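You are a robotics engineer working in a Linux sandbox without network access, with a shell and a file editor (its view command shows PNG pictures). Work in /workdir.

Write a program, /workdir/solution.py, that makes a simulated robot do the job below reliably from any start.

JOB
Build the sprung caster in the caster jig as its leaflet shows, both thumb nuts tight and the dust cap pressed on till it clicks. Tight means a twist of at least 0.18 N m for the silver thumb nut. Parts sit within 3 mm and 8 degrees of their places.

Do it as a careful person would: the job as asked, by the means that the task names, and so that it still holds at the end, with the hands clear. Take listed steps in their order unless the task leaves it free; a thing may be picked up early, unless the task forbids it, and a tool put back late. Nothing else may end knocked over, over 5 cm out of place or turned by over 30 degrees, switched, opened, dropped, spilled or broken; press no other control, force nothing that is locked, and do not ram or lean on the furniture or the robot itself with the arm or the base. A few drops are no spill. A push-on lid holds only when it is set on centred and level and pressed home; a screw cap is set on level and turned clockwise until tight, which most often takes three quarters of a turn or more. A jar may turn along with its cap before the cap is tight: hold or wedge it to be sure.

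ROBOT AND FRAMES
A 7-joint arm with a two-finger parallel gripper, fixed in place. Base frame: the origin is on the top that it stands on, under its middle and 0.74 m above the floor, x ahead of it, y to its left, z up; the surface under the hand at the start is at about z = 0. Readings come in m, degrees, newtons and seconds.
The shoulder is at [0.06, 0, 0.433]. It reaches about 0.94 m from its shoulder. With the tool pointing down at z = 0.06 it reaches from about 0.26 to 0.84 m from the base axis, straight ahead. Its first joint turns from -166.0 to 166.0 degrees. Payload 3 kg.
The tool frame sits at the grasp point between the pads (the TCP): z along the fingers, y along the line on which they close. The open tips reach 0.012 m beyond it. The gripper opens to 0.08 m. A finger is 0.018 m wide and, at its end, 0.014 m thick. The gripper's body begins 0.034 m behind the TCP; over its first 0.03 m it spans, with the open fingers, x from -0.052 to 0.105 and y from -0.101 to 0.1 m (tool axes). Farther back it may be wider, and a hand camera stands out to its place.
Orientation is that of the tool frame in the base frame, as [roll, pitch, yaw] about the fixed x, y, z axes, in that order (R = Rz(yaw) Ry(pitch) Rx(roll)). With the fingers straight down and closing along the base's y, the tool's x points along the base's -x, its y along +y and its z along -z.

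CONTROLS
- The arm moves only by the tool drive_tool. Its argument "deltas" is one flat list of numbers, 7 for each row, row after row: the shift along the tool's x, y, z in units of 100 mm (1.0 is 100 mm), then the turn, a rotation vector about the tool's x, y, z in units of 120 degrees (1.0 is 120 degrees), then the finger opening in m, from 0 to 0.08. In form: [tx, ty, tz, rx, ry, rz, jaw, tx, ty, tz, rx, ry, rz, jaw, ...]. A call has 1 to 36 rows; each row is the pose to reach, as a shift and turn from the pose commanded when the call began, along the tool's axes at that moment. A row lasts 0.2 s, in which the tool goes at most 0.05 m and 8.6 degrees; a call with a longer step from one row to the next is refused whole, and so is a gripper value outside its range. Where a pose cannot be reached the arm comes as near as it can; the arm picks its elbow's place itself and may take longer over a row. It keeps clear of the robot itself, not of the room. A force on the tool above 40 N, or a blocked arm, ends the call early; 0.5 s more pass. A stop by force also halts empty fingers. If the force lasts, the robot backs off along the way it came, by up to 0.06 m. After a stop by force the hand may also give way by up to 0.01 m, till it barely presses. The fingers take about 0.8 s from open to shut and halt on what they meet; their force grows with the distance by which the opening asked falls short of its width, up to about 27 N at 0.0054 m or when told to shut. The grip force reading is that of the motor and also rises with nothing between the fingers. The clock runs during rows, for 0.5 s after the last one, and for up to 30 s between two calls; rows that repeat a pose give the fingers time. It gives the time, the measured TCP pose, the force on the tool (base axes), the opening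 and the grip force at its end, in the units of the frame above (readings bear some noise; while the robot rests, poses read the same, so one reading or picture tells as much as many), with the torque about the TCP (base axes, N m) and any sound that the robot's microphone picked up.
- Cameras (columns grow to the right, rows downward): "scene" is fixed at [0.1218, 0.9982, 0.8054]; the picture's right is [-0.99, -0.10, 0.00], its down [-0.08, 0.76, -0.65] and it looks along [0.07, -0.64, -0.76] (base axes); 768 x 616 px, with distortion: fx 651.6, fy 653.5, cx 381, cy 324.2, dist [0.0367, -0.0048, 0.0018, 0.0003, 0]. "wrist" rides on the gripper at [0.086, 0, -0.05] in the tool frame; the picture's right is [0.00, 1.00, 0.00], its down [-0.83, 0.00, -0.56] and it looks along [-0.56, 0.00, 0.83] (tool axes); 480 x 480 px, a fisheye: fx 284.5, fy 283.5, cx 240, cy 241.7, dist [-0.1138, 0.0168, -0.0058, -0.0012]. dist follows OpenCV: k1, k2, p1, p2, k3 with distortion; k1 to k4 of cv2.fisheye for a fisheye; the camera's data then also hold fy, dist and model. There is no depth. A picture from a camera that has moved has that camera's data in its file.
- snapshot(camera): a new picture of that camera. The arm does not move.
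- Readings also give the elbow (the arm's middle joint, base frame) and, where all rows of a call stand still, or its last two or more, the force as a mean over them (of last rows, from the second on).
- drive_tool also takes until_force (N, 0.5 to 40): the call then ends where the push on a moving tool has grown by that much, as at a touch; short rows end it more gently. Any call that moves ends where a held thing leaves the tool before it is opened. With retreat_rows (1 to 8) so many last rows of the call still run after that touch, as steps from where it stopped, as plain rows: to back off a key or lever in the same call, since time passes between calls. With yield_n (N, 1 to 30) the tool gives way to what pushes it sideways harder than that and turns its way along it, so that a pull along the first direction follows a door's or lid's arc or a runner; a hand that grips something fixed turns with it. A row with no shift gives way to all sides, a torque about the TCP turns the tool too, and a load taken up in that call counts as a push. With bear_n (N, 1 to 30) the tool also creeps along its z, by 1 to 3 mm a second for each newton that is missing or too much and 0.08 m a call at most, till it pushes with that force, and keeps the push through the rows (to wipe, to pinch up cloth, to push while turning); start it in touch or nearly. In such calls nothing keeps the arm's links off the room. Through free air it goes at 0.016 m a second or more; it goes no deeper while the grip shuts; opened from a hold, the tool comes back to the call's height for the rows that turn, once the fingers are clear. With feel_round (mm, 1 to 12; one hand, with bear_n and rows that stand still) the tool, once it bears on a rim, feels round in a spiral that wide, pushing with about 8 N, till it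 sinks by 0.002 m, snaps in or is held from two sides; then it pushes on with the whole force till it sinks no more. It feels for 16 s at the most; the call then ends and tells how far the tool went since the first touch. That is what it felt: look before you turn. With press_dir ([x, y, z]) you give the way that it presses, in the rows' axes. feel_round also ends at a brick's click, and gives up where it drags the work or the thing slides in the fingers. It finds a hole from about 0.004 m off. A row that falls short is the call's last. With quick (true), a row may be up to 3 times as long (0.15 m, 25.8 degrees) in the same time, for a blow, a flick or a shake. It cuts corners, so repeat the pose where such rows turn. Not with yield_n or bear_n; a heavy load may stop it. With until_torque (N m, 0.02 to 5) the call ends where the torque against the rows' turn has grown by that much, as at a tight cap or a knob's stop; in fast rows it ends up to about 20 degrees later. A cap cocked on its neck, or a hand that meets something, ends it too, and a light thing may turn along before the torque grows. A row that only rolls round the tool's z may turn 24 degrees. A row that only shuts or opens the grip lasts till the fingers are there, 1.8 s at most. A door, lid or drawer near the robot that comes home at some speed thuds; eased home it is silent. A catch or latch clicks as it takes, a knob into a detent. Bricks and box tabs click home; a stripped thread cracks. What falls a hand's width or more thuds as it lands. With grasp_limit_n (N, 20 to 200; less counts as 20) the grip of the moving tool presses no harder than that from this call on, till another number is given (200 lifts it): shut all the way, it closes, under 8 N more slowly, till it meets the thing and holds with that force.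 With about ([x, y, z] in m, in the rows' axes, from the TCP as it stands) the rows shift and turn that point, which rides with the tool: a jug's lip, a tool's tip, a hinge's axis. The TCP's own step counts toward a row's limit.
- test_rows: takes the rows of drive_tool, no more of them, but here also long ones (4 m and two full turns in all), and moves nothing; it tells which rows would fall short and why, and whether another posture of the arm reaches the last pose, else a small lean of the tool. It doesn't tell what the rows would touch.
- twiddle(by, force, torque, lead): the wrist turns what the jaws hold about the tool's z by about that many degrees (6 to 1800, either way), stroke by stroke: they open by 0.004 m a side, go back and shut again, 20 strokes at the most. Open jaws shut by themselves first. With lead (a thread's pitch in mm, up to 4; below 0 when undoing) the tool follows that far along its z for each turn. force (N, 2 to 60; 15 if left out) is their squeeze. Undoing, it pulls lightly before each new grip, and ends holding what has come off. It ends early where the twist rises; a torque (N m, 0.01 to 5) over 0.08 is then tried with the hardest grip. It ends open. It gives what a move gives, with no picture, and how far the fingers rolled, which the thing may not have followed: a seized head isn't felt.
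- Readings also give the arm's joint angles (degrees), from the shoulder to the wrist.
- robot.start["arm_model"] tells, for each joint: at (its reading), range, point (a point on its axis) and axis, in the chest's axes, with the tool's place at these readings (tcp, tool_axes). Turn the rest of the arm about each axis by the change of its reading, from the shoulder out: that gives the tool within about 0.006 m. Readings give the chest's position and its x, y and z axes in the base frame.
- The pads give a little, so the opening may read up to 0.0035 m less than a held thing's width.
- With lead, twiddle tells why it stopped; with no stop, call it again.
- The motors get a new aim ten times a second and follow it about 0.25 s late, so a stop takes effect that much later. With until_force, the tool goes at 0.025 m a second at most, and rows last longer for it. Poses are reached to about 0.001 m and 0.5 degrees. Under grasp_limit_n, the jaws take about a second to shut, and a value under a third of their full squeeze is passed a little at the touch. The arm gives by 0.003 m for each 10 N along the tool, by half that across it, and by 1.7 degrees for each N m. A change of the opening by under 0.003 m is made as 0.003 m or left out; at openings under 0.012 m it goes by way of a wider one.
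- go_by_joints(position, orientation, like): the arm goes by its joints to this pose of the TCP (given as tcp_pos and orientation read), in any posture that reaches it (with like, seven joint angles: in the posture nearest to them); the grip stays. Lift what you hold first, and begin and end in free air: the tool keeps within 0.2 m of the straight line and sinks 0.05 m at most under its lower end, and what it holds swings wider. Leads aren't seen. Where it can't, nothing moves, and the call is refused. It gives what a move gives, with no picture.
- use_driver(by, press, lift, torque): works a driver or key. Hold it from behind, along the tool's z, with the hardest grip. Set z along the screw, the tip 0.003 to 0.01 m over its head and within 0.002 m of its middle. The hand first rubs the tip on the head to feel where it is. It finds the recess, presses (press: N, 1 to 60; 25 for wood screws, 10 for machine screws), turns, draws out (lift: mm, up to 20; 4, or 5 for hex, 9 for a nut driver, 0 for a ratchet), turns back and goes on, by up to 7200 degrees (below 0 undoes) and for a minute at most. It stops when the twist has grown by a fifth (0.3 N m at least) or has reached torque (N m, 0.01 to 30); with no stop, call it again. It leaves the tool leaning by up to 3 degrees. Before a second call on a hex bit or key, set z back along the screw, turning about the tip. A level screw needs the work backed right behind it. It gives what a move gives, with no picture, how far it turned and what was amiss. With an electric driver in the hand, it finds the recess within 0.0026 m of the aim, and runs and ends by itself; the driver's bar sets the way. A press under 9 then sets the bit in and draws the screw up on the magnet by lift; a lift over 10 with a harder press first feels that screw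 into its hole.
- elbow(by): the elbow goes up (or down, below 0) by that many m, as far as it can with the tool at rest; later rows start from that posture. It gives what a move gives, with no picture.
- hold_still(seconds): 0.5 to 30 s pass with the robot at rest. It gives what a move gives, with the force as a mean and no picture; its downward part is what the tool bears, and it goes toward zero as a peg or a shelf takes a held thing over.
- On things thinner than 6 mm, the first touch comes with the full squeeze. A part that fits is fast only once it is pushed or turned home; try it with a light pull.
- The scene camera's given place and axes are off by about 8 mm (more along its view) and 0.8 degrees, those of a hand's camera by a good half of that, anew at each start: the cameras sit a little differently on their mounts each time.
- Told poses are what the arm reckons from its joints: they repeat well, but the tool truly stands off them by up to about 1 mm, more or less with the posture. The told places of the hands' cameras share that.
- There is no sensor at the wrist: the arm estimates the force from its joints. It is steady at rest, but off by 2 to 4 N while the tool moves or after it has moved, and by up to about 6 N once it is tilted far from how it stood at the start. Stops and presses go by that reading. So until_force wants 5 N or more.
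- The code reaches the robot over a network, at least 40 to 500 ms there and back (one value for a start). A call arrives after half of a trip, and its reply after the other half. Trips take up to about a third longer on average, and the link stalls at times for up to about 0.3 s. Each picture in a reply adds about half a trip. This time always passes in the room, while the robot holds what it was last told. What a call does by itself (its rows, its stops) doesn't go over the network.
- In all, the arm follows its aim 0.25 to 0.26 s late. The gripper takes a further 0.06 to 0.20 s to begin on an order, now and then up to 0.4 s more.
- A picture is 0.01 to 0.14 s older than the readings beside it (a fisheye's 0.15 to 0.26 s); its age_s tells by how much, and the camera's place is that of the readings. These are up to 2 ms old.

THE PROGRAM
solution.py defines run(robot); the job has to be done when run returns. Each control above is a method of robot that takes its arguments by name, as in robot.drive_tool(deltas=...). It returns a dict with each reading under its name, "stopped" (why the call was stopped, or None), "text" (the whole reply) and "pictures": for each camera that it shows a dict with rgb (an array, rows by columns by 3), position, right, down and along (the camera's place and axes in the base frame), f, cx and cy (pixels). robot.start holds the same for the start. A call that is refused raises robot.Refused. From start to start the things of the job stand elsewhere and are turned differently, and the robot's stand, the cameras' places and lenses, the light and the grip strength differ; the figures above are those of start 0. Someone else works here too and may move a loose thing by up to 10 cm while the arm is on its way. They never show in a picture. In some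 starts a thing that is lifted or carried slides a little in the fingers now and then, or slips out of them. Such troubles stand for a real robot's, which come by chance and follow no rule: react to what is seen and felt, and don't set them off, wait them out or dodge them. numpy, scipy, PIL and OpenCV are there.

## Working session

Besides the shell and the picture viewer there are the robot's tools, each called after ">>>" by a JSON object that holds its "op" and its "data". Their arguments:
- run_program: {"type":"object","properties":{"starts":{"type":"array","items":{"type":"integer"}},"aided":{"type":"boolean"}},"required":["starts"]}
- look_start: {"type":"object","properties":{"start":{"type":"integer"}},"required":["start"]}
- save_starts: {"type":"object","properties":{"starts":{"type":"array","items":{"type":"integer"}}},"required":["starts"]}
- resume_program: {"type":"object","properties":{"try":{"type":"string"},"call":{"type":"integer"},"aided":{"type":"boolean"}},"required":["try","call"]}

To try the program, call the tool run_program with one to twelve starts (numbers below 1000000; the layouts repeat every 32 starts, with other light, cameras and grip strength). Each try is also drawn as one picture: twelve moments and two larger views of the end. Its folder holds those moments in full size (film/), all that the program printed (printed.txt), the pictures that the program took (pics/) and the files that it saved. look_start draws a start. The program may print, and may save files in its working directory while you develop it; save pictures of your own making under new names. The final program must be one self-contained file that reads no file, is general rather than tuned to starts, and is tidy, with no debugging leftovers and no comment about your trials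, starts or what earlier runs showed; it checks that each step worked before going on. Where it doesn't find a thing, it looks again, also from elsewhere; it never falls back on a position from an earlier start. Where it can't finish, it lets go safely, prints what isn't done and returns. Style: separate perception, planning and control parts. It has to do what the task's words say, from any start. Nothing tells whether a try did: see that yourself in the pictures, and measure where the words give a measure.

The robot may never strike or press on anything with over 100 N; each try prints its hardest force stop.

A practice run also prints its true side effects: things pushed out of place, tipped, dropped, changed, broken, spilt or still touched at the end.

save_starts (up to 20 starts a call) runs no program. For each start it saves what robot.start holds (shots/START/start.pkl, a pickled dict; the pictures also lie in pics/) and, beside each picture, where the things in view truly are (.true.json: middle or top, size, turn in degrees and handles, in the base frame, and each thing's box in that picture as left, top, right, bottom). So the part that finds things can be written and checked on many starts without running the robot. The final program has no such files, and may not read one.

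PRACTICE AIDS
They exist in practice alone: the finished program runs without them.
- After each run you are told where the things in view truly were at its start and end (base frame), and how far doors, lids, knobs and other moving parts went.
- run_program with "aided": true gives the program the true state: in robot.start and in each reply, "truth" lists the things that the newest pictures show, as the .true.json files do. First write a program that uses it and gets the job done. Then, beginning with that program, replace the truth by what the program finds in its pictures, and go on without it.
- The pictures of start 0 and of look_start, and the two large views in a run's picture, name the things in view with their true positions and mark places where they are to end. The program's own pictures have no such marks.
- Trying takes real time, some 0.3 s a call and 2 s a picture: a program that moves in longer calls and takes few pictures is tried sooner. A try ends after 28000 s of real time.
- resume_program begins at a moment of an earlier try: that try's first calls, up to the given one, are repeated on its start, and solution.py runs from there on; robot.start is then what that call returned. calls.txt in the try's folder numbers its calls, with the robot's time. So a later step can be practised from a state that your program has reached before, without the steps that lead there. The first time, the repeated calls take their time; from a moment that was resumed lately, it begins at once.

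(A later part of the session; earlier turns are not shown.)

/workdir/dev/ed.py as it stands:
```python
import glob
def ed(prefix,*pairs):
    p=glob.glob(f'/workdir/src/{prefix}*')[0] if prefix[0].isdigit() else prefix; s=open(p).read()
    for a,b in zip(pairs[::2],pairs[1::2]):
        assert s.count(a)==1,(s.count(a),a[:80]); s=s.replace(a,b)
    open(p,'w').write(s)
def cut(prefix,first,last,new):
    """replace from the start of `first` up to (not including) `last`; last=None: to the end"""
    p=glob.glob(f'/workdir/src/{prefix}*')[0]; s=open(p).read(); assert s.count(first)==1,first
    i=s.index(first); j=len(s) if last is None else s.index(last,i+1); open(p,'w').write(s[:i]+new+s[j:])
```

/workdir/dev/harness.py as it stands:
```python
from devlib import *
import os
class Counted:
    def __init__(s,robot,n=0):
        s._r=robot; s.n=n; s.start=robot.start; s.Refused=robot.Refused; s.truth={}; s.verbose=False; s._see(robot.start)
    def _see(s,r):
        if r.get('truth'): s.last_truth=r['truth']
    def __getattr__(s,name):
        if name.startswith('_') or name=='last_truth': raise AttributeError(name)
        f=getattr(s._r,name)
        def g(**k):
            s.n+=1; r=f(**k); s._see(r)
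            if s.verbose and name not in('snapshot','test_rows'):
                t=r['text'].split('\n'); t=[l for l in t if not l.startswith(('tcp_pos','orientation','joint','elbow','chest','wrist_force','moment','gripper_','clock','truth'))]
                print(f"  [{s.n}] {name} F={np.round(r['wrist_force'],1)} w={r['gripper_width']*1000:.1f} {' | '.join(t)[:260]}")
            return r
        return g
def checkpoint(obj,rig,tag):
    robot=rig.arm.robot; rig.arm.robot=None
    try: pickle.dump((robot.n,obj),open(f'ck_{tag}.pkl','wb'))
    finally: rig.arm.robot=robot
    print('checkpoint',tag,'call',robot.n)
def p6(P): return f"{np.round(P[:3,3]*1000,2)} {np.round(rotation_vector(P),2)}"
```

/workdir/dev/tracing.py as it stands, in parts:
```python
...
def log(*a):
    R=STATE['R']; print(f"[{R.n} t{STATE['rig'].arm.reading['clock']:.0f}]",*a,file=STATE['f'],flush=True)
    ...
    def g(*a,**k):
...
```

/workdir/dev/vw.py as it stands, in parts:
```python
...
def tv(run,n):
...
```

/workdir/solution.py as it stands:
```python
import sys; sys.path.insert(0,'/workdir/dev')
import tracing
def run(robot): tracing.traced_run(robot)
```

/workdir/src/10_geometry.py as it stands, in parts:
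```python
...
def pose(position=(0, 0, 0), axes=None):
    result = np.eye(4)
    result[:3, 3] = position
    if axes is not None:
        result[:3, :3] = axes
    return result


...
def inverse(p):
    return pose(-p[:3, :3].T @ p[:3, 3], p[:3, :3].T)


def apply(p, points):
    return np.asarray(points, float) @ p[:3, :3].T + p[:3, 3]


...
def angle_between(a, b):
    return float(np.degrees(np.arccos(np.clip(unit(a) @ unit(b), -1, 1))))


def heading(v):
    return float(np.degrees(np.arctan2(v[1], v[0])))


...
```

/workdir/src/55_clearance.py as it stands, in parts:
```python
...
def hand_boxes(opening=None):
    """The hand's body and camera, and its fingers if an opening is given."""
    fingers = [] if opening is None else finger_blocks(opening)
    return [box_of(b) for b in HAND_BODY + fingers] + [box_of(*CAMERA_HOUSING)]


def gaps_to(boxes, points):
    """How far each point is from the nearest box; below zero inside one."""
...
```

>>> {"op": "run_program", "data": {"starts": [10,39,44,48,57,60,37,45], "aided": true}}

```text
start 10: the program ran to its end; ended at 1124 s after 523 calls; force stops 0; side effects: none; picture: runs/032_start10/film.png
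truly, at the start (base frame, m): studded fork leg middle [0.446, 0.293, 0.032], turned -78.0 degrees; plain fork leg middle [0.316, -0.051, 0.021], turned -122.0 degrees; gold axle spacer middle [0.678, 0.404, 0.022], turned -123.0 degrees; blue-sealed bearing middle [0.737, 0.366, 0.022], turned -123.0 degrees; gold axle spacer middle [0.648, 0.358, 0.022], turned -123.0 degrees; blue-sealed bearing middle [0.707, 0.32, 0.022], turned -123.0 degrees; black crush tube middle [0.534, 0.328, 0.023], turned -123.0 degrees; yellow urethane wheel middle [0.589, 0.115, 0.015], turned 1.0 degrees; green bumper middle [0.485, 0.004, 0.02], turned 164.0 degrees; fork crown middle [0.376, -0.085, 0.03], turned 79.0 degrees; stem barrel middle [0.467, -0.082, 0.026], turned -137.0 degrees; silver thumb nut middle [0.716, 0.163, 0.008], turned -154.0 degrees; silver thumb nut middle [0.252, 0.119, 0.008], turned 91.0 degrees; black dust cap middle [0.435, -0.132, 0.026], turned 64.0 degrees; caster leaflet middle [0.707, -0.118, 0.133], turned -136.0 degrees; narrow caster kitting board middle [0.375, -0.088, 0.012], turned -122.0 degrees
truly, at the end (base frame, m): studded fork leg middle [0.477, 0.151, 0.06], turned -136.0 degrees; plain fork leg middle [0.477, 0.151, 0.077], turned -136.0 degrees; yellow urethane wheel middle [0.497, 0.178, 0.054], turned 9.0 degrees; green bumper middle [0.441, 0.137, 0.054], turned 139.0 degrees; fork crown middle [0.439, 0.095, 0.054], turned -129.0 degrees; stem barrel middle [0.422, 0.077, 0.054], turned 141.0 degrees; silver thumb nut middle [0.464, 0.122, 0.088], turned -152.0 degrees; silver thumb nut middle [0.496, 0.178, 0.089], turned 76.0 degrees; black dust cap middle [0.403, 0.058, 0.054], turned -98.0 degrees; narrow caster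 kitting board middle [0.371, -0.085, 0.012], turned -122.0 degrees; caster leaflet middle [0.707, -0.118, 0.133], turned -136.0 degrees; wide caster kitting board middle [0.636, 0.336, 0.012], turned -123.0 degrees
wheel: the wheel is not where it was
axle nut: the hand can't get at the nut
barrel: the barrel is not where it was
The caster is built.
real 3368s

start 39: the program ran to its end; ended at 1401 s after 569 calls; force stops 0; side effects: caster barrel is still touched; picture: runs/032_start39/film.png
truly, at the start (base frame, m): studded fork leg middle [0.53, 0.417, 0.049], turned 113.0 degrees; plain fork leg middle [0.312, -0.044, 0.021], turned -124.0 degrees; gold axle spacer middle [0.634, 0.436, 0.022], turned -114.0 degrees; blue-sealed bearing middle [0.698, 0.408, 0.022], turned -114.0 degrees; gold axle spacer middle [0.612, 0.386, 0.022], turned -114.0 degrees; blue-sealed bearing middle [0.676, 0.358, 0.022], turned -114.0 degrees; black crush tube middle [0.504, 0.339, 0.023], turned -114.0 degrees; yellow urethane wheel middle [0.492, 0.044, 0.015], turned 76.0 degrees; green bumper middle [0.548, 0.117, 0.02], turned 176.0 degrees; fork crown middle [0.371, -0.08, 0.03], turned 78.0 degrees; stem barrel middle [0.462, -0.079, 0.026], turned -138.0 degrees; silver thumb nut middle [0.694, 0.103, 0.008], turned 24.0 degrees; silver thumb nut middle [0.323, 0.163, 0.008], turned 20.0 degrees; black dust cap middle [0.429, -0.128, 0.026], turned 63.0 degrees; wide caster kitting board middle [0.602, 0.363, 0.012], turned -114.0 degrees; narrow caster kitting board middle [0.369, -0.083, 0.012], turned -124.0 degrees
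truly, at the end (base frame, m): studded fork leg middle [0.477, 0.148, 0.06], turned -136.0 degrees; plain fork leg middle [0.476, 0.148, 0.077], turned -136.0 degrees; yellow urethane wheel middle [0.495, 0.176, 0.054], turned 145.0 degrees; green bumper middle [0.441, 0.134, 0.054], turned 163.0 degrees; fork crown middle [0.436, 0.094, 0.054], turned -132.0 degrees; stem barrel middle [0.591, 0.043, 0.065], turned 89.0 degrees; silver thumb nut middle [0.463, 0.119, 0.088], turned 71.0 degrees; silver thumb nut middle [0.496, 0.175, 0.089], turned -43.0 degrees; caster leaflet middle [0.722, -0.153, 0.133], turned -136.0 degrees; narrow caster kitting board middle [0.369, -0.083, 0.012], turned -124.0 degrees; wide caster kitting board middle [0.602, 0.363, 0.012], turned -114.0 degrees
bumper: the hand was held up: stopped in row 6: the force on the tool changed by as much as was asked; the commanded pose now lies on the row's line, as far along as the tool got
barrel: there is no way to the barrel's seat
barrel: there is no way to the barrel's seat
barrel: there is no way to the barrel's seat
barrel: there is no way to the barrel's seat
barrel: the barrel is not where it was
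barrel: there is no way to the barrel's seat
barrel: there is no way to the barrel's seat
barrel: there is no way to the barrel's seat
Not finished: the barrel could not be fitted
real 4369s

start 44: the program ran to its end; ended at 324 s after 215 calls; force stops 0; side effects: none; picture: runs/032_start44/film.png
truly, at the start (base frame, m): studded fork leg middle [0.578, 0.08, 0.032], turned -3.0 degrees; plain fork leg middle [0.782, 0.301, 0.021], turned 16.0 degrees; gold axle spacer middle [0.255, 0.245, 0.022], turned 0.0 degrees; blue-sealed bearing middle [0.255, 0.315, 0.022], turned 0.0 degrees; gold axle spacer middle [0.31, 0.245, 0.022], turned 0.0 degrees; blue-sealed bearing middle [0.31, 0.315, 0.022], turned 0.0 degrees; black crush tube middle [0.397, 0.165, 0.023], turned 0.0 degrees; yellow urethane wheel middle [0.324, 0.023, 0.015], turned 88.0 degrees; green bumper middle [0.304, 0.211, 0.03], turned -2.0 degrees; fork crown middle [0.76, 0.367, 0.03], turned -142.0 degrees; stem barrel middle [0.691, 0.425, 0.026], turned 1.0 degrees; silver thumb nut middle [0.194, 0.294, 0.008], turned -13.0 degrees; silver thumb nut middle [0.673, 0.138, 0.008], turned 82.0 degrees; black dust cap middle [0.747, 0.441, 0.026], turned -158.0 degrees
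truly, at the end (base frame, m): studded fork leg middle [0.556, 0.231, 0.06], turned 0.0 degrees; plain fork leg middle [0.782, 0.301, 0.021], turned 16.0 degrees; blue-sealed bearing middle [0.556, 0.061, 0.004], turned -76.0 degrees; yellow urethane wheel middle [0.524, 0.224, 0.054], turned 100.0 degrees; green bumper middle [0.304, 0.211, 0.03], turned -2.0 degrees; fork crown middle [0.76, 0.367, 0.03], turned -142.0 degrees; stem barrel middle [0.691, 0.425, 0.026], turned 1.0 degrees; silver thumb nut middle [0.673, 0.138, 0.008], turned 82.0 degrees; black dust cap middle [0.747, 0.441, 0.026], turned -158.0 degrees; wide caster kitting board middle [0.335, 0.245, 0.012], turned 0.0 degrees; narrow caster kitting board middle [0.763, 0.368, 0.012], turned 16.0 degrees
upper bearing: the hand can't get at the bearing
upper bearing: the hand can't get at the bearing
upper bearing: the hand can't get at the bearing
upper bearing: the hand can't get at the bearing
upper bearing: the hand can't get at the bearing
upper bearing: the hand can't get at the bearing
upper bearing: the hand can't get at the bearing
Not finished: the upper bearing could not be fitted
real 550s

start 48: the program ran to its end; ended at 434 s after 232 calls; force stops 0; side effects: none; picture: runs/032_start48/film.png
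truly, at the start (base frame, m): studded fork leg middle [0.494, 0.294, 0.032], turned 41.0 degrees; plain fork leg middle [0.231, 0.004, 0.021], turned -136.0 degrees; gold axle spacer middle [0.754, 0.318, 0.022], turned -139.0 degrees; blue-sealed bearing middle [0.801, 0.265, 0.022], turned -139.0 degrees; gold axle spacer middle [0.713, 0.281, 0.022], turned -139.0 degrees; blue-sealed bearing middle [0.759, 0.229, 0.022], turned -139.0 degrees; black crush tube middle [0.595, 0.284, 0.023], turned -139.0 degrees; yellow urethane wheel middle [0.59, 0.064, 0.015], turned 15.0 degrees; green bumper middle [0.656, 0.363, 0.03], turned -126.0 degrees; fork crown middle [0.281, -0.044, 0.03], turned 66.0 degrees; stem barrel middle [0.37, -0.062, 0.026], turned -150.0 degrees; silver thumb nut middle [0.694, 0.433, 0.008], turned -125.0 degrees; silver thumb nut middle [0.474, 0.026, 0.008], turned 160.0 degrees; black dust cap middle [0.328, -0.103, 0.026], turned 50.0 degrees
truly, at the end (base frame, m): studded fork leg middle [0.513, 0.116, 0.06], turned -135.0 degrees; gold axle spacer middle [0.754, 0.318, 0.022], turned -139.0 degrees; blue-sealed bearing middle [0.393, 0.237, 0.004], turned -20.0 degrees; yellow urethane wheel middle [0.532, 0.143, 0.054], turned 96.0 degrees; green bumper middle [0.656, 0.363, 0.03], turned -126.0 degrees; stem barrel middle [0.37, -0.062, 0.026], turned -150.0 degrees; silver thumb nut middle [0.694, 0.433, 0.008], turned -125.0 degrees; silver thumb nut middle [0.474, 0.026, 0.008], turned 160.0 degrees; wide caster kitting board middle [0.694, 0.265, 0.012], turned -139.0 degrees; narrow caster kitting board middle [0.279, -0.046, 0.012], turned -136.0 degrees; caster leaflet middle [0.642, -0.159, 0.133], turned -137.0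 degrees
upper bearing: the hand can't get at the bearing
upper bearing: the hand can't get at the bearing
upper bearing: the hand can't get at the bearing
upper bearing: the hand can't get at the bearing
upper bearing: the hand can't get at the bearing
upper bearing: the hand can't get at the bearing
upper bearing: the hand can't get at the bearing
Not finished: the upper bearing could not be fitted
real 705s

start 57: the program ran to its end; ended at 349 s after 226 calls; force stops 0; side effects: none; picture: runs/032_start57/film.png
truly, at the start (base frame, m): studded fork leg middle [0.637, 0.337, 0.049], turned 9.0 degrees; plain fork leg middle [0.268, -0.024, 0.021], turned -131.0 degrees; gold axle spacer middle [0.735, 0.318, 0.022], turned -135.0 degrees; blue-sealed bearing middle [0.785, 0.269, 0.022], turned -135.0 degrees; gold axle spacer middle [0.697, 0.279, 0.022], turned -135.0 degrees; blue-sealed bearing middle [0.746, 0.23, 0.022], turned -135.0 degrees; black crush tube middle [0.578, 0.274, 0.023], turned -135.0 degrees; yellow urethane wheel middle [0.351, 0.222, 0.015], turned -134.0 degrees; green bumper middle [0.42, 0.144, 0.02], turned -112.0 degrees; fork crown middle [0.322, -0.067, 0.03], turned 70.0 degrees; stem barrel middle [0.412, -0.079, 0.026], turned -146.0 degrees; silver thumb nut middle [0.727, 0.4, 0.008], turned 147.0 degrees; silver thumb nut middle [0.276, -0.228, 0.008], turned 56.0 degrees; black dust cap middle [0.373, -0.123, 0.026], turned 55.0 degrees; wide caster kitting board middle [0.679, 0.262, 0.012], turned -135.0 degrees
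truly, at the end (base frame, m): studded fork leg middle [0.512, 0.116, 0.06], turned -135.0 degrees; plain fork leg middle [0.268, -0.024, 0.021], turned -131.0 degrees; gold axle spacer middle [0.735, 0.318, 0.022], turned -135.0 degrees; blue-sealed bearing middle [0.403, 0.268, 0.004], turned -77.0 degrees; yellow urethane wheel middle [0.531, 0.143, 0.054], turned -156.0 degrees; green bumper middle [0.42, 0.144, 0.02], turned -112.0 degrees; fork crown middle [0.322, -0.067, 0.03], turned 70.0 degrees; stem barrel middle [0.412, -0.079, 0.026], turned -146.0 degrees; silver thumb nut middle [0.727, 0.4, 0.008], turned 147.0 degrees; silver thumb nut middle [0.276, -0.228, 0.008], turned 56.0 degrees; black dust cap middle [0.373, -0.123, 0.026], turned 55.0 degrees; wide caster kitting board middle [0.679, 0.261, 0.012], turned -135.0 degrees; narrow caster kitting board middle [0.32, -0.069, 0.012], turned -131.0 degrees
upper bearing: the hand can't get at the bearing
upper bearing: the hand can't get at the bearing
upper bearing: the hand can't get at the bearing
upper bearing: the hand can't get at the bearing
upper bearing: the hand can't get at the bearing
upper bearing: the hand can't get at the bearing
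upper bearing: the hand can't get at the bearing
Not finished: the upper bearing could not be fitted
real 596s

start 60: the program ran to its end; ended at 237 s after 145 calls; force stops 0; side effects: none; picture: runs/032_start60/film.png
truly, at the start (base frame, m): studded fork leg middle [0.335, 0.44, 0.037], turned 4.0 degrees; plain fork leg middle [0.771, 0.145, 0.021], turned -12.0 degrees; gold axle spacer middle [0.207, 0.292, 0.022], turned 4.0 degrees; blue-sealed bearing middle [0.202, 0.362, 0.022], turned 4.0 degrees; gold axle spacer middle [0.262, 0.296, 0.022], turned 4.0 degrees; blue-sealed bearing middle [0.257, 0.366, 0.022], turned 4.0 degrees; black crush tube middle [0.355, 0.223, 0.023], turned 4.0 degrees; yellow urethane wheel middle [0.531, 0.178, 0.015], turned 178.0 degrees; green bumper middle [0.316, 0.095, 0.02], turned 31.0 degrees; fork crown middle [0.782, 0.213, 0.03], turned -171.0 degrees; stem barrel middle [0.748, 0.297, 0.026], turned -27.0 degrees; silver thumb nut middle [0.13, 0.323, 0.008], turned 40.0 degrees; silver thumb nut middle [0.646, 0.4, 0.008], turned 30.0 degrees; black dust cap middle [0.806, 0.284, 0.026], turned 174.0 degrees
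truly, at the end (base frame, m): studded fork leg middle [0.508, 0.28, 0.06], turned 0.0 degrees; plain fork leg middle [0.771, 0.145, 0.021], turned -12.0 degrees; gold axle spacer middle [0.207, 0.292, 0.022], turned 4.0 degrees; blue-sealed bearing middle [0.202, 0.362, 0.022], turned 4.0 degrees; gold axle spacer middle [0.447, 0.066, 0.004], turned -71.0 degrees; blue-sealed bearing middle [0.257, 0.366, 0.022], turned 4.0 degrees; black crush tube middle [0.355, 0.223, 0.023], turned 4.0 degrees; yellow urethane wheel middle [0.531, 0.178, 0.015], turned 178.0 degrees; green bumper middle [0.316, 0.095, 0.02], turned 31.0 degrees; fork crown middle [0.782, 0.213, 0.03], turned -171.0 degrees; stem barrel middle [0.748, 0.297, 0.026], turned -27.0 degrees; silver thumb nut middle [0.13, 0.323, 0.008], turned 40.0 degrees; silver thumb nut middle [0.646, 0.4, 0.008], turned 30.0 degrees; black dust cap middle [0.806, 0.284, 0.026], turned 174.0 degrees; wide caster kitting board middle [0.287, 0.298, 0.012], turned 4.0 degrees; narrow caster kitting board middle [0.785, 0.212, 0.012], turned -12.0 degrees
lower spacer: there is no way to the lower spacer's seat
lower spacer: the hand can't get at the spacer
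lower spacer: the hand can't get at the spacer
lower spacer: the hand can't get at the spacer
lower spacer: the hand can't get at the spacer
lower spacer: the hand can't get at the spacer
lower spacer: the hand can't get at the spacer
lower spacer: the hand can't get at the spacer
Not finished: the lower spacer could not be fitted
real 408s

start 37: the program ran to its end; ended at 926 s after 450 calls; force stops 0; side effects: none; picture: runs/032_start37/film.png
truly, at the start (base frame, m): studded fork leg middle [0.303, 0.151, 0.032], turned 17.0 degrees; plain fork leg middle [0.709, -0.472, 0.021], turned -32.0 degrees; gold axle spacer middle [0.328, 0.087, 0.022], turned -58.0 degrees; blue-sealed bearing middle [0.387, 0.124, 0.022], turned -58.0 degrees; gold axle spacer middle [0.357, 0.04, 0.022], turned -58.0 degrees; blue-sealed bearing middle [0.416, 0.078, 0.022], turned -58.0 degrees; black crush tube middle [0.336, -0.076, 0.023], turned -58.0 degrees; yellow urethane wheel middle [0.715, -0.058, 0.015], turned -27.0 degrees; green bumper middle [0.474, -0.116, 0.02], turned -169.0 degrees; fork crown middle [0.744, -0.412, 0.03], turned 169.0 degrees; stem barrel middle [0.741, -0.322, 0.026], turned -47.0 degrees; silver thumb nut middle [0.595, -0.095, 0.008], turned 144.0 degrees; silver thumb nut middle [0.663, -0.221, 0.008], turned -44.0 degrees; black dust cap middle [0.791, -0.353, 0.026], turned 154.0 degrees; wide caster kitting board middle [0.371, 0.019, 0.012], turned -58.0 degrees; red ball grip middle [0.274, 0.264, 0.037], turned -45.0 degrees
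truly, at the end (base frame, m): studded fork leg middle [0.557, -0.159, 0.06], turned -45.0 degrees; plain fork leg middle [0.557, -0.159, 0.077], turned -45.0 degrees; yellow urethane wheel middle [0.53, -0.14, 0.054], turned -26.0 degrees; green bumper middle [0.571, -0.195, 0.054], turned 100.0 degrees; fork crown middle [0.613, -0.198, 0.054], turned -44.0 degrees; stem barrel middle [0.741, -0.322, 0.026], turned -121.0 degrees; silver thumb nut middle [0.437, -0.279, 0.008], turned -129.0 degrees; silver thumb nut middle [0.663, -0.221, 0.008], turned -44.0 degrees; black dust cap middle [0.791, -0.353, 0.026], turned -126.0 degrees; narrow caster kitting board middle [0.746, -0.414, 0.012], turned -33.0 degrees; caster leaflet middle [0.819, 0.09, 0.133], turned -39.0 degrees; wide caster kitting board middle [0.371, 0.019, 0.012], turned -58.0 degrees
bumper: the hand was held up: stopped in row 3: the force on the tool changed by as much as was asked; the commanded pose now lies on the row's line, as far along as the tool got
bumper: the bumper is not where it was
bumper: the bumper is not where it was
bumper: the hand can't get at the bumper
axle nut: the hand can't get at the nut
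axle nut: the nut is not where it was
axle nut: the hand can't get at the nut
axle nut: the hand can't get at the nut
axle nut: the hand can't get at the nut
axle nut: the hand can't get at the nut
axle nut: the hand can't get at the nut
Not finished: the axle nut could not be fitted
real 1535s

start 45: the program ran to its end; ended at 371 s after 252 calls; force stops 0; side effects: none; picture: runs/032_start45/film.png
truly, at the start (base frame, m): studded fork leg middle [0.487, 0.345, 0.037], turned -87.0 degrees; plain fork leg middle [0.296, -0.143, 0.021], turned -122.0 degrees; gold axle spacer middle [0.669, 0.299, 0.022], turned -136.0 degrees; blue-sealed bearing middle [0.717, 0.248, 0.022], turned -136.0 degrees; gold axle spacer middle [0.629, 0.26, 0.022], turned -136.0 degrees; blue-sealed bearing middle [0.678, 0.21, 0.022], turned -136.0 degrees; black crush tube middle [0.511, 0.257, 0.023], turned -136.0 degrees; yellow urethane wheel middle [0.61, -0.058, 0.015], turned -174.0 degrees; green bumper middle [0.572, -0.135, 0.02], turned -25.0 degrees; fork crown middle [0.356, -0.177, 0.03], turned 80.0 degrees; stem barrel middle [0.447, -0.172, 0.026], turned -136.0 degrees; silver thumb nut middle [0.756, 0.32, 0.008], turned -160.0 degrees; silver thumb nut middle [0.29, 0.057, 0.008], turned -178.0 degrees; black dust cap middle [0.416, -0.223, 0.026], turned 65.0 degrees; wide caster kitting board middle [0.611, 0.243, 0.012], turned -136.0 degrees; caster leaflet middle [0.7, -0.21, 0.133], turned -138.0 degrees
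truly, at the end (base frame, m): studded fork leg middle [0.476, 0.078, 0.06], turned -134.0 degrees; plain fork leg middle [0.296, -0.143, 0.021], turned -122.0 degrees; gold axle spacer middle [0.664, 0.301, 0.022], turned -136.0 degrees; blue-sealed bearing middle [0.494, 0.105, 0.069], turned 174.0 degrees; yellow urethane wheel middle [0.495, 0.106, 0.054], turned -132.0 degrees; green bumper middle [0.572, -0.135, 0.02], turned -25.0 degrees; silver thumb nut middle [0.756, 0.32, 0.008], turned -160.0 degrees; silver thumb nut middle [0.29, 0.057, 0.008], turned -178.0 degrees; wide caster kitting board middle [0.607, 0.245, 0.012], turned -136.0 degrees; narrow caster kitting board middle [0.355, -0.179, 0.012], turned -122.0 degrees; caster leaflet middle [0.7, -0.21, 0.133], turned -138.0 degrees
upper bearing: the upper bearing doesn't go home
upper bearing: the hand can't get at the bearing
upper bearing: the hand can't get at the bearing
upper bearing: the hand can't get at the bearing
upper bearing: the hand can't get at the bearing
upper bearing: the hand can't get at the bearing
upper bearing: the hand can't get at the bearing
upper bearing: the hand can't get at the bearing
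Not finished: the upper bearing could not be fitted
real 683s
```

```bash
cd /workdir; cat > dev/lg <<'E'
#!/bin/bash
# lg RUN FROM [N]: condensed log
f=/workdir/runs/$1/log.txt
sed -n "/$2/,\$p" $f | grep -v -e go_by -e change_posture | sed -e 's/stopped in row \([0-9]*\): the force on the tool changed by as much as was aske[^F]*/force@\1 /' -e 's/  */ /g' -e 's/\[ /[/g' -e 's/ \]/]/g' -e 's/ tilt 0//g' -e 's/\[\]//' | uniq -f2 | cut -c1-${W:-170} | head -${3:-40}
E
chmod +x dev/lg; dev/lg 032_start10 '= wheel' 16; echo ...; dev/lg 032_start10 '= plain leg' 90 | grep -v -e ' track ' -e track_in
```

```text
[145 t228] ===== wheel
[151 t234] inspect wheel v148,151 d[0.1 -0.9 0.7] r[-1.1 -0.7 1.4] at [589.6 113.3 14.7] steady False s0.71 TRUE[-0.6 1.7 0.3] (10s)
[154 t240] track wheel v148,151,154 False d[0. 0. 0.] r[0. 0. -0.] s0.01 TRUE[-53.6 -54.3 0.3] 
[154 t240] grasp !! the wheel is not where it was
[160 t246] inspect wheel None d[0. 0. 0.] r[0. 0. -0.] at [589.6 113.3 14.7] steady False sNone TRUE[-53.6 -54.3 0.3] (9s)
[183 t282] sightings wheel [(0.93, [536.0, 59.0, 15.0])] 
[183 t282] sightings bumper [(0.87, [486.0, 3.0, 19.0])] 
[183 t282] sightings nut [(0.71, [718.0, 162.0, 6.0]), (0.7, [253.0, 120.0, 6.0]), (0.67, [498.0, -199.0, 13.0])] (9s)
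[183 t282] take_stock v163,167,170,173,176,179,183 leaflet [707.1 -110.7 131.6]; wide board [637. 335. 11.5] TRUE[-1. 1. 0.5]; narrow board [375.6 -88.7 11.5]; wheel [536
[189 t303] inspect wheel v186,189 d[0.2 -0.6 -0.6] r[-1.1 -0. -59.9] at [536.8 58.1 14.1] steady False s0.72 TRUE[-0.8 0.9 0.9] (19s)
[192 t309] track wheel v186,189,192 True d[-0. 0.1 -0.2] r[0. 0.2 1.4] s0.72 TRUE[-0.7 0.8 1.1] 
[195 t313] track wheel v186,189,192,195 True d[0. -0.1 -0.2] r[-0.7 0.4 0.8] s0.55 TRUE[-0.7 1. 1.3] 
[197 t315] track_in_hand v197 d[-0.3 -0.9 -0.] r[-0. 0.2 0.2] s0.62 TRUE[-1.6 0.7 1.3] 
[197 t315] grasp wheel True style (0, 0, 7) w57.7 twist 27 lean 0 (16s)
[202 t320] track_in_hand v202 d[0.1 0.2 -0.2] r[-0. -0.2 0.] s0.61 TRUE[-1.4 1.2 1.1] tilt 1 
[202 t320] track_assembly v202 d[0.4 -0.6 -0.] r[-0. 0. -0.7] s0.72 
...
[313 t487] ===== plain leg
[316 t490] inspect plain leg v316 d[-1. -0.2 0.] r[-0.1 -0.1 -0.1] at [317.1 -51.8 21.] steady True s0.95 TRUE[-1.1 0.8 -0.] 
[325 t505] grasp plain leg True style (0.018, 0, 8) w46.0 twist 73 lean 1 (18s)
[330 t512] track_assembly v330 d[-0.8 -0. 0.] r[0. 0. 0.4] s0.53 
[334 t520] push plain leg True gap -0.4 short 0 twist 31 F[-0.5 -0.6 -0.5] (28s)
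[338 t524] gap_in_seat plain leg v338 gap -0.4 d[-0.1 0.4 -0.4] r[-0.3 0.1 -0.2] s0.82 TRUE[-1.4 1.9 0.] tilt 1 
[338 t524] ===== axle nut
[344 t532] inspect nut v341,344 d[0.2 -0.4 0.3] r[3.9 -0.5 -0.4] at [252.9 119.1 6.7] tilt 4 steady False s0.62 TRUE[-0.9 -0.1 1.3] (13s)
[351 t552] inspect nut v347,351 d[0.7 -0.7 0.5] r[-3.9 -4.8 121.5] at [253.6 118.4 7.2] tilt 3 steady False s0.59 TRUE[-1.6 0.6 0.8] (28s)
[359 t564] grasp nut True style (0, 20, 7) w25.2 twist -51 lean 17 (19s)
[369 t579] park done (19s)
[376 t587] inspect nut v372,376 d[-0.8 -0.1 0.2] r[0.5 4.3 -98.1] at [356.8 269.8 6.6] tilt 4 steady False s0.61 TRUE[-0.8 0.2 1.4] (14s)
[384 t597] grasp nut True style (0, 0, 5) w24.7 twist 81 lean 2 (15s)
[389 t604] track_assembly v389 d[-0.1 0.2 -0.] r[0. 0. 0.1] s0.56 
[392 t609] push axle nut True gap 7.6 short 0 twist 24 F[-3. -1.8 5.4] (20s)
[393 t660] act twiddle 720.0 None z101.1 j7 -17 (265s)
[394 t711] act twiddle 720.0 None z98.2 j7 -16 (304s)
[395 t770] act twiddle 711.0 the twist at the wrist rose to the torque asked for z97.5 j7 -20 (355s)
[398 t778] _twist 0.45 False turned 22 (49s)
[399 t780] drive stopped in row 5: the torque grew by the amount asked; the commanded p F[0.6 0.8 -0.9] w24.7 {'until_torque': 0.25}  (15s)
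[399 t780] _twist 0.25 True turned 4 (15s)
[403 t784] gap_in_seat axle nut v403 gap 1.1 d[0.4 -1.4 1.1] r[0.1 -0. 0.1] s0.66 TRUE[0.3 1.3 -0.4] 
[403 t784] ===== pivot nut
[409 t791] inspect nut v406,409 d[-0. -0.5 0.7] r[0.5 -3.3 -0.1] at [717.8 161.8 6.9] tilt 4 steady False s0.6 TRUE[-1.8 1.2 1.1] (12s)
[417 t804] grasp nut True style (0, 0, 7) w25.2 twist -7 lean 3 (16s)
[422 t810] track_assembly v422 d[0.3 -1.2 -0.1] r[-0. 0.1 -0.9] s0.62 
[425 t816] push pivot nut True gap 6.7 short 0 twist 28 F[-1. 2.3 2.1] (22s)
[426 t856] act twiddle 720.0 None z103.1 j7 113 (242s)
[427 t916] act twiddle 720.0 None z99.4 j7 -17 (313s)
[428 t966] act twiddle 720.0 None z96.8 j7 -16 (272s)
[429 t979] act twiddle 22.0 the twist at the wrist rose to the torque asked for z96.7 j7 7 (57s)
[432 t988] _twist 0.45 False turned 20 (37s)
[433 t990] drive stopped in row 8: the torque grew by the amount asked; the commanded p F[-0.9 -1.7 -1.6] w24.7 {'until_torque': 0.25}  (14s)
[433 t990] _twist 0.25 True turned 10 (14s)
[437 t994] gap_in_seat pivot nut v437 gap -1.2 d[0.1 0.7 -1.2] r[-0.1 -0. 0.] s0.72 TRUE[-0.8 2. 1.2] 
[437 t994] ===== barrel
[440 t998] inspect barrel v440 d[1.6 -1.5 -0.2] r[-0. 0. 0.1] at [469.5 -84.8 25.4] tilt 90 steady True s0.44 TRUE[-6.5 5.8 0.6] tilt 90 
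[443 t1003] grasp !! the barrel is not where it was
[449 t1009] inspect barrel None d[0. 0. 0.] r[0. 0. 0.] at [469.5 -84.8 25.4] tilt 90 steady False sNone TRUE[-6.5 5.8 0.6] tilt 90 (9s)
[475 t1052] take_stock v452,456,459,463,467,471,475 leaflet [697.8 -109.8 131.6]; wide board [638. 335.8 11.5] TRUE[-2. 0.2 0.5]; narrow board [371.8 -86.6 11.5] 
[478 t1062] inspect barrel v478 d[-0.2 -0.2 0.1] r[0.1 -0.1 1.] at [463.9 -81.2 25.7] tilt 90 steady True s0.65 TRUE[-0.9 2.2 0.3] tilt 90 (10s)
[486 t1071] grasp barrel True style (0, 80, 3) w31.2 twist 69 lean 10 (13s)
[491 t1076] track_assembly v491 d[-1.4 0.8 -0.] r[-0. 0. 0.8] s0.68 
[495 t1088] push barrel True gap -1.5 short 0 twist 34 F[-4. -6.4 0.4] (50s)
[499 t1092] gap_in_seat barrel v499 gap -0.4 d[0.7 -0.1 0.2] r[0.1 0. 0.1] s0.61 TRUE[0.6 2.8 0.3] tilt 90 
[499 t1092] ===== dust cap
[502 t1095] inspect cap v502 d[0.2 -0.1 0.1] r[-0. 0. 0.] at [432.7 -131. 25.7] tilt 90 steady True s0.78 TRUE[-0.7 1. 0.3] tilt 90 
[510 t1104] grasp cap True style (0, 100, 3) w30.7 twist 77 lean 11 (14s)
[515 t1110] track_assembly v515 d[-0.3 0.2 0.] r[0. -0. 0.1] s0.48 
[518 t1116] push dust cap True gap -0.3 short 0 twist 37 F[-0.8 -4.3 -0.2] (23s)
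[519 t1120] drive stopped in row 12: the force on the tool changed by as much as was ask F[-1.9 -1.9 -1.7] w30.7 {'until_force': 14} snap  (23s)
[523 t1124] gap_in_seat dust cap v523 gap -2.1 d[2. 1.1 0.1] r[0.1 0.1 0.] s0.48 TRUE[-0.6 1.8 0.4] tilt 90 
[523 t1124] END
```

```bash
cd /workdir; grep twiddle runs/032_start39/log.txt | cut -c1-140; dev/lg 032_start39 '= bumper' 9; echo ...; dev/lg 032_start39 '= barrel' 14| grep -v -e ' track ' -e track_in; echo; echo 45; dev/lg 032_start45 '= upper bearing' 14; echo 60;  dev/lg 032_start60 '= lower spacer' 9
```

```text
[334 t607] act twiddle 720.0 None z103.6 j7 -16  (276s)
[335 t658] act twiddle 720.0 None z101.6 j7 -17  (289s)
[336 t723] act twiddle 710.0 the twist at the wrist rose to the torque asked for z99.2 j7 -19  (396s)
[373 t827] act twiddle 720.0 None z102.0 j7 112  (251s)
[374 t888] act twiddle 720.0 None z99.1 j7 -19  (323s)
[375 t938] act twiddle 720.0 None z97.1 j7 -17  (292s)
[376 t951] act twiddle 18.0 the twist at the wrist rose to the torque asked for z96.8 j7 -3  (54s)
[381 t1019] act twiddle 720.0 None z97.6 j7 34  (224s)
[382 t1083] act twiddle 683.0 the twist at the wrist rose to the torque asked for z96.9 j7 7  (258s)
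[387 t1135] act twiddle 369.0 the twist at the wrist rose to the torque asked for z97.6 j7 8  (162s)
[245 t397] ===== bumper
[251 t404] inspect bumper v248,251 d[1.2 -0.9 1.2] r[0.6 1.1 5.3] at [548.1 117.6 19.1] tilt 1 steady False s0.66 TRUE[-0.1 -0.6 0.9] (10s)
[254 t425] track bumper v248,251,254 True d[-0.3 0.1 -1.2] r[-0.3 -0.4 -1.] s0.77 TRUE[0.3 -0.7 2.1] 
[256 t429] drive force@6 F[-1.7 -0.2 -0.5] w35.8 {'until_force': 10}  
[259 t433] grasp !! the hand was held up: force@6 
[266 t442] inspect bumper v263,266 d[0.5 -0.1 0.8] r[1.9 1.4 -135.2] at [548.2 117.6 18.7] tilt 2 steady False s0.71 TRUE[-0.2 -0.6 1.3] (12s)
[269 t459] track bumper v263,266,269 True d[-0.1 0.1 -1.4] r[-1.5 0.6 -0.4] s0.85 TRUE[-0.2 -0.7 2.7] 
[272 t464] track bumper v263,266,269,272 True d[0.2 -0.4 0.3] r[-1. -1.4 -0.9] s0.75 TRUE[-0.3 -0.3 2.3] 
[274 t466] track_in_hand v274 d[-0.1 0.2 -0.] r[-0.2 -0.1 0.] s0.64 TRUE[-0.8 -0.8 2.3] 
...
[395 t1149] ===== barrel
[398 t1152] inspect barrel v398 d[1. -1.2 -0.1] r[-0.1 0. 0.6] at [462.2 -78.7 25.5] tilt 90 steady True s0.62 TRUE[-0.2 -0.3 0.5] tilt 90 
[406 t1164] grasp barrel True style (0, 80, 3) w31.1 twist 68 lean 9 (16s)
[408 t1167] travel NO WAY to [378.1 35.9 56.4] twist 38 lean 11 
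[413 t1176] drive force@9 F[0.7 -0.4 2.] w31.1 {'until_force': 6}  
[416 t1181] park done (24s)
[422 t1187] inspect barrel v419,422 d[0.3 0.3 -3.8] r[-10.6 177.7 -11.9] at [591.6 39.2 11.5] tilt 88 steady False s0.51 TRUE[-0.6 -1.2 4.5] tilt 90 (11s)

45
[181 t244] ===== upper bearing
[184 t247] track bearing v184 True d[-3.3 3.1 -0.1] r[0. -0.1 -0.1] s0.83 TRUE[0.4 -0. 0.6] 
[184 t247] inspect bearing v184 d[-3.3 3.1 -0.1] r[0. -0.1 -0.1] at [713.6 251. 21.4] steady True s0.8 TRUE[0.4 -0. 0.6] 
[187 t274] track bearing v184,187 True d[-0.4 0.2 -0.1] r[0. -0.1 -0.2] s0.67 TRUE[0.7 -0.2 0.6] 
[190 t277] track bearing v184,187,190 True d[0.1 0.2 -0.6] r[0.2 0. -0.3] s0.77 TRUE[0.6 -0.4 1.2] 
[192 t279] track_in_hand v192 d[-0.1 0.7 -0.] r[0. -0. 0.] s0.76 TRUE[0.4 -0.4 1.2] 
[192 t279] grasp bearing True style (0, 0, 11) w20.4 twist 72 lean 0 (29s)
[197 t284] track_in_hand v197 d[0. 0.4 0.4] r[0. -0.2 -0.] s0.78 TRUE[-0.1 -0.9 1.4] 
[197 t284] track_assembly v197 d[-0.1 0.2 0.] r[0. 0. -0.3] s0.67 
[201 t292] push upper bearing True gap 10.0 short 10 twist 33 F[3.8 1.9 1.7] (24s)
[205 t296] gap_in_seat upper bearing v205 gap 6.8 d[-0. 0.1 6.8] r[-0.1 0. 0.1] s0.52 TRUE[0.6 -0.8 -0.3] tilt 6 
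[208 t300] gap_in_seat upper bearing v205,208 gap 6.1 d[0.3 0.4 6.1] r[-0.1 0. 0.1] s0.55 TRUE[0.2 -1.1 0.4] tilt 6 
[215 t307] inspect bearing v212,215 d[-0.3 -0.5 0.6] r[-5.3 2.6 -0.4] at [493.5 105.5 69.2] tilt 6 steady False s0.61 TRUE[0.5 -0.5 -0.2] tilt 6 (13s)
[221 t318] inspect bearing v218,221 d[0.4 0.3 0.1] r[-0.1 -1.4 0.] at [493.8 105.9 69.2] tilt 6 steady False s0.66 TRUE[0.2 -0.9 -0.2] tilt 6 (13s)
60
[73 t113] ===== lower spacer
[76 t117] track spacer v76 False d[0. 0. 0.] r[0. 0. 0.] s0.59 TRUE[-0.1 -0.1 -0.] 
[79 t121] inspect spacer v76,79 d[0.2 -0.9 -0.5] r[1.6 0.3 0.3] at [262.3 295.2 21.5] tilt 2 steady False s0.77 TRUE[-0.3 0.8 0.5] (13s)
[82 t129] track spacer v76,79,82 True d[0.2 -0.1 0.3] r[0.6 0.4 -0.1] s0.76 TRUE[-0.4 0.9 0.1] 
[85 t133] track spacer v76,79,82,85 True d[-0. -0. 0.1] r[-1.4 -0.3 0.1] s0.74 TRUE[-0.4 1. 0.] 
[87 t134] track_in_hand v87 d[0.2 -0.2 0.] r[-0. -0. 0.] s0.66 TRUE[-0.3 1.2 0.] tilt 1 
[87 t134] grasp spacer True style (0, 0, 8) w13.9 twist 29 lean 2 (17s)
[93 t137] travel NO WAY to [476. 274.3 115.7] twist 26 lean 1 
[96 t142] track_in_hand v96 d[-0. -0.2 -0.] r[-0. 2.1 0.] s0.68 TRUE[0.8 1.1 -0.3] tilt 1 
```

```bash
cd /workdir; dev/lg 032_start37 '= bumper' 60 | grep -v -e track_ -e sightings| cut -c1-160; nproc; uptime
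```

```text
[275 t503] ===== bumper
[281 t511] inspect bumper v278,281 d[-0.4 -0.6 0.7] r[-2.4 -1.8 116.] at [473.7 -117.2 19.] tilt 2 steady False s0.79 TRUE[0.3 1.2 1.] (10s)
[284 t530] track bumper v278,281,284 True d[0.5 0.3 -1.1] r[-0.2 0.4 2.7] s0.84 TRUE[-0.2 0.9 2.1] 
[286 t534] drive force@3 F[1. 0.3 0.8] w35.6 {'until_force': 10}  
[289 t538] grasp !! the hand was held up: force@3 
[296 t549] inspect bumper v293,296 d[-0.3 -0.1 0.8] r[51.1 -172.5 -2.9] at [474. -117. 18.7] tilt 2 steady False s0.75 TRUE[0. 1. 1.3] (14s)
[299 t574] track bumper v293,296,299 True d[0.1 0.3 -0.7] r[0.3 0. 3.] s0.81 TRUE[-0.1 0.7 2.] 
[302 t579] track bumper v293,296,299,302 False d[0. 0. 0.] r[0. 0. 0.] s0.00 TRUE[-0.1 0.7 2.] 
[305 t584] grasp !! the bumper is not where it was
[311 t592] inspect bumper v308,311 d[-0.2 -0.5 0.8] r[0.6 1.9 -63.5] at [473.9 -117.3 18.8] tilt 2 steady False s0.75 TRUE[0.1 1.3 1.2] (13s)
[314 t621] track bumper v308,311,314 True d[0.3 0.7 -1.1] r[-0.2 0. 2.6] s0.78 TRUE[-0.2 0.6 2.4] 
[317 t626] track bumper v308,311,314,317 False d[0. 0. 0.] r[0. 0. -0.] s0.00 TRUE[-0.2 0.6 2.4] 
[320 t632] grasp !! the bumper is not where it was
[326 t639] inspect bumper v323,326 d[-0.3 -0.5 1.2] r[0.9 1.4 -62.7] at [473.9 -117.2 18.8] tilt 2 steady False s0.76 TRUE[0.1 1.2 1.2] (12s)
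[332 t659] inspect bumper v329,332 d[-0.2 0. 0.1] r[-2.1 -0.7 12.9] at [473.7 -117.2 18.9] tilt 2 steady False s0.69 TRUE[0.3 1.2 1.1] (24s)
[336 t695] track bumper v329,332,336 True d[0.5 -0.2 -1.] r[-0.4 -0.3 0.3] s0.77 TRUE[-0.3 1.3 2.1] 
[339 t700] track bumper v329,332,336,339 True d[-0. -0. -0.] r[-0. 0. 0.2] s0.99 TRUE[-0.2 1.3 2.1] 
[341 t703] grasp bumper True style (0, 0, 2) w21.2 twist 153 lean 2 (44s)
[350 t725] push bumper True gap -1.4 short 0 twist 66 F[0. -2.3 3.9] (43s)
[354 t730] gap_in_seat bumper v354 gap -0.9 d[-0. -0.2 -0.9] r[0.1 -0.1 0.7] s0.62 TRUE[-0.1 1.1 1.3] 
[354 t730] ===== plain leg
[357 t734] track plain leg v357 True d[0. -0.6 -0.2] r[0.2 -0.1 0.] s0.93 TRUE[-0. 0.6 0.2] 
[357 t734] inspect plain leg v357 d[0. -0.6 -0.2] r[0.2 -0.1 0.] at [709. -472.6 20.8] steady True s0.92 TRUE[-0. 0.6 0.2] 
[361 t743] track plain leg v357,361 True d[-0.1 -0.2 -0.2] r[-0.1 0.3 -0.] s0.90 TRUE[0.1 0.9 0.4] 
[364 t748] track plain leg v357,361,364 True d[-0. -0.1 -0.2] r[-0.1 -0.1 -0.1] s0.87 TRUE[0.1 1. 0.6] 
[366 t750] grasp plain leg True style (0.0, -10, 6) w46.0 twist 9 lean 10 (21s)
[375 t768] push plain leg True gap -1.2 short 0 twist -22 F[0.1 -0.3 1.7] (26s)
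[379 t773] gap_in_seat plain leg v379 gap -0.4 d[0.4 0.1 -0.4] r[-0.1 -0.3 0.1] s0.88 TRUE[0.7 0.2 -0.3] tilt 1 
[379 t773] ===== axle nut
[385 t781] inspect nut v382,385 d[-1.3 0.9 -4.8] r[11.7 21.7 59.3] at [595.5 -95.2 7.2] tilt 3 steady False s0.66 TRUE[-0.5 0.2 0.8] (12s)
[388 t796] track nut v382,385,388 True d[-0.5 0.1 -0.1] r[-0.9 2.8 0.1] s0.74 TRUE[0. 0.1 0.9] 
[391 t801] track nut v382,385,388,391 True d[-0.1 -0. -0.2] r[-0.3 0.8 2.6] s0.62 TRUE[0.1 0.1 1.2] 
[393 t803] grasp nut True style (0, -10, 7) w24.8 twist -117 lean 10 (25s)
[400 t818] drive force@9 F[-0.7 0.2 1.2] w24.8 {'until_force': 6}  
[403 t823] park done (27s)
[410 t833] inspect nut v406,410 d[1. -0.3 0.6] r[-7.1 -0.6 124.5] at [663.4 -222. 6.5] tilt 7 steady False s0.54 TRUE[-0.4 1. 1.5] (13s)
[416 t847] inspect nut v413,416 d[-0.6 0.4 0.2] r[12.6 -0.1 -122.2] at [662.8 -221.6 6.7] tilt 4 steady False s0.66 TRUE[0.2 0.6 1.3] (16s)
[419 t858] track nut v413,416,419 False d[0. 0. 0.] r[-0. -0. 0.] s0.36 TRUE[0.2 0.6 1.3] 
[419 t858] grasp !! the nut is not where it was
[425 t866] inspect nut v422,425 d[-0.5 0.3 0.1] r[2.5 4.4 -4.8] at [662.3 -221.3 6.8] tilt 3 steady False s0.6 TRUE[0.7 0.3 1.2] (12s)
[432 t883] inspect nut v428,432 d[-0.7 1. 1.3] r[6. 12.8 -60.] at [661.6 -220.3 8.1] tilt 14 steady False s0.46 TRUE[1.4 -0.7 -0.1] (20s)
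[438 t897] inspect nut v435,438 d[1. -1. -1.4] r[-6.6 -15.3 60.1] at [662.6 -221.2 6.7] tilt 4 steady False s0.59 TRUE[0.4 0.2 1.3] (19s)
[444 t911] inspect nut v441,444 d[-1.2 0.5 3.4] r[4.5 15.2 -60.2] at [661.4 -220.8 10.1] tilt 13 steady False s0.4 TRUE[1.6 -0.2 -2.1] (17s)
[450 t925] inspect nut v447,450 d[1.4 0.1 -3.8] r[-6.5 -9.4 -0.2] at [662.8 -220.7 6.3] tilt 5 steady False s0.6 TRUE[0.2 -0.3 1.7] (17s)
[450 t925] fill !! the axle nut could not be fitted
[450 t925] END
2
 15:49:17 up  5:58,  0 users,  load average: 0.01, 0.04, 0.02
```

```bash
cd /workdir/dev
cat > t_hit.py <<'E'
from vw import *
for run,n,h in (('032_start39',254,.0),('032_start37',284,.015),('032_start37',299,0),('032_start39',269,0)):
    v=tv(run,n); b=v.bench; T=pose(-UP*(HOVER-h))@v.tool
    print(run,n,'tool',(T[:3,3]*1000).round(1),'jig',(apply(inverse(b.jig),T[:3,3])*1000).round(),'facing',round(heading(-T[:3,0])-heading(b.jig[:3,0])),'lean',round(angle_between(T[:3,2],-UP)))
    out=[]
    for name,pts in [(t.kind,apply(t.pose,t.shape.points)) for t in b.things if t.kind!='bumper']+[('jig',apply(b.jig,SHAPES['jig'].points))]:
        q=apply(inverse(T),pts); g=gaps_to(hand_boxes(.035),q); out.append((round(g.min()*1000,1),name,(q[g.argmin()]*1000).round().tolist()))
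    print('   ',[(float(a),b_,c) for a,b_,c in sorted(out)[:3]])
E
python t_hit.py; ./lg 032_start39 '= pivot nut' 40 | grep -e twist -e twiddle -e gap_in; ./lg 032_start45 '= studded' 70 | grep -e inspect -e grasp
```

```text
032_start39 254 tool [547.6 118.2  33.1] jig [-26.  78.  34.] facing 116 lean 1
    [(1.7, 'jig', [11.0, 29.0, 6.0]), (3.1, 'studded leg', [105.0, -17.0, -44.0]), (4.5, 'crown', [93.0, -16.0, -40.0])]
032_start37 284 tool [ 471.5 -117.2   31.5] jig [-90. -25.  32.] facing 185 lean 11
    [(2.1, 'jig', [11.0, 29.0, 5.0]), (10.8, 'studded leg', [72.0, -19.0, -47.0]), (17.3, 'wheel', [36.0, -20.0, -23.0])]
032_start37 299 tool [ 473.3 -118.4   28.7] jig [-88. -25.  29.] facing 183 lean 2
    [(1.7, 'jig', [11.0, 28.0, -0.0]), (5.7, 'wheel', [28.0, -21.0, -32.0]), (11.7, 'crown', [109.0, -26.0, -45.0])]
032_start39 269 tool [546.9 115.4  28.4] jig [-24.  80.  29.] facing 107 lean 2
    [(5.1, 'wheel', [96.0, 17.0, -37.0]), (6.0, 'crown', [85.0, -21.0, -46.0]), (6.2, 'jig', [14.0, 36.0, 2.0])]
[365 t773] grasp nut True style (0, 0, 7) w25.0 twist -52 lean 2 (21s)
[372 t786] push pivot nut True gap 7.9 short 0 twist 29 F[-1.2 -0.6 0.4] (13s)
[373 t827] act twiddle 720.0 None z102.0 j7 112 (251s)
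[374 t888] act twiddle 720.0 None z99.1 j7 -19 (323s)
[375 t938] act twiddle 720.0 None z97.1 j7 -17 (292s)
[376 t951] act twiddle 18.0 the twist at the wrist rose to the torque asked for z96.8 j7 -3 (54s)
[379 t958] _twist 0.45 False turned 21 (36s)
[380 t962] _twist 0.25 False turned 14 (23s)
[381 t1019] act twiddle 720.0 None z97.6 j7 34 (224s)
[382 t1083] act twiddle 683.0 the twist at the wrist rose to the torque asked for z96.9 j7 7 (258s)
[385 t1091] _twist 0.45 False turned 21 (34s)
[386 t1094] _twist 0.25 False turned 15 (23s)
[387 t1135] act twiddle 369.0 the twist at the wrist rose to the torque asked for z97.6 j7 8 (162s)
[390 t1143] _twist 0.45 False turned 21 (38s)
[391 t1145] _twist 0.25 True turned 3 (12s)
[395 t1149] gap_in_seat pivot nut v395 gap 0.3 d[-0. 0.1 0.3] r[-0. -0. -0.1] s0.65 TRUE[0.2 -0.8 0.4] 
[406 t1164] grasp barrel True style (0, 80, 3) w31.1 twist 68 lean 9 (16s)
[408 t1167] travel NO WAY to [378.1 35.9 56.4] twist 38 lean 11 
[55 t85] inspect studded leg v52,55 d[-0.2 0. 1.2] r[0.1 -0.3 0.3] at [486.4 345.4 36.3] tilt 7 steady False s0.74 TRUE[0.6 -0.4 0.7] tilt 7 (29s)
[63 t96] grasp studded leg True style (0.018, 0, 0) w72.2 twist -20 lean 7 (21s)
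[85 t120] inspect spacer v85 d[0.1 0.6 -0.] r[-0. -0. 0.] at [628.9 260.8 22.] steady True s0.83 TRUE[0.1 -0.8 0.] 
[93 t131] grasp spacer True style (0, 0, 8) w14.1 twist 32 lean 0 (19s)
[109 t153] inspect bearing v109 d[-0.8 1.1 -0.1] r[0. -0.1 0.1] at [676.6 210.9 21.4] steady True s0.81 TRUE[0.4 0.1 0.6] 
[117 t161] grasp bearing True style (0, 0, 8) w20.7 twist -0 lean 0 (14s)
[133 t183] inspect tube v133 d[-1.8 0.9 -0.1] r[0. -0. 0.] at [508.9 258.4 22.9] steady True s0.59 TRUE[0.1 -0.4 0.1] 
[141 t191] grasp tube True style (0, 0, 7) w11.8 twist 18 lean 0 (13s)
[160 t215] inspect wheel v157,160 d[-0.3 0.4 -0.2] r[-1.5 1.2 0.5] at [609.4 -57.8 15.] steady False s0.77 TRUE[0.6 -0.2 -0.] (11s)
[168 t224] grasp wheel True style (0, 0, 7) w56.6 twist 11 lean 1 (15s)
[184 t247] inspect bearing v184 d[-3.3 3.1 -0.1] r[0. -0.1 -0.1] at [713.6 251. 21.4] steady True s0.8 TRUE[0.4 -0. 0.6] 
[192 t279] grasp bearing True style (0, 0, 11) w20.4 twist 72 lean 0 (29s)
[215 t307] inspect bearing v212,215 d[-0.3 -0.5 0.6] r[-5.3 2.6 -0.4] at [493.5 105.5 69.2] tilt 6 steady False s0.61 TRUE[0.5 -0.5 -0.2] tilt 6 (13s)
[221 t318] inspect bearing v218,221 d[0.4 0.3 0.1] r[-0.1 -1.4 0.] at [493.8 105.9 69.2] tilt 6 steady False s0.66 TRUE[0.2 -0.9 -0.2] tilt 6 (13s)
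```

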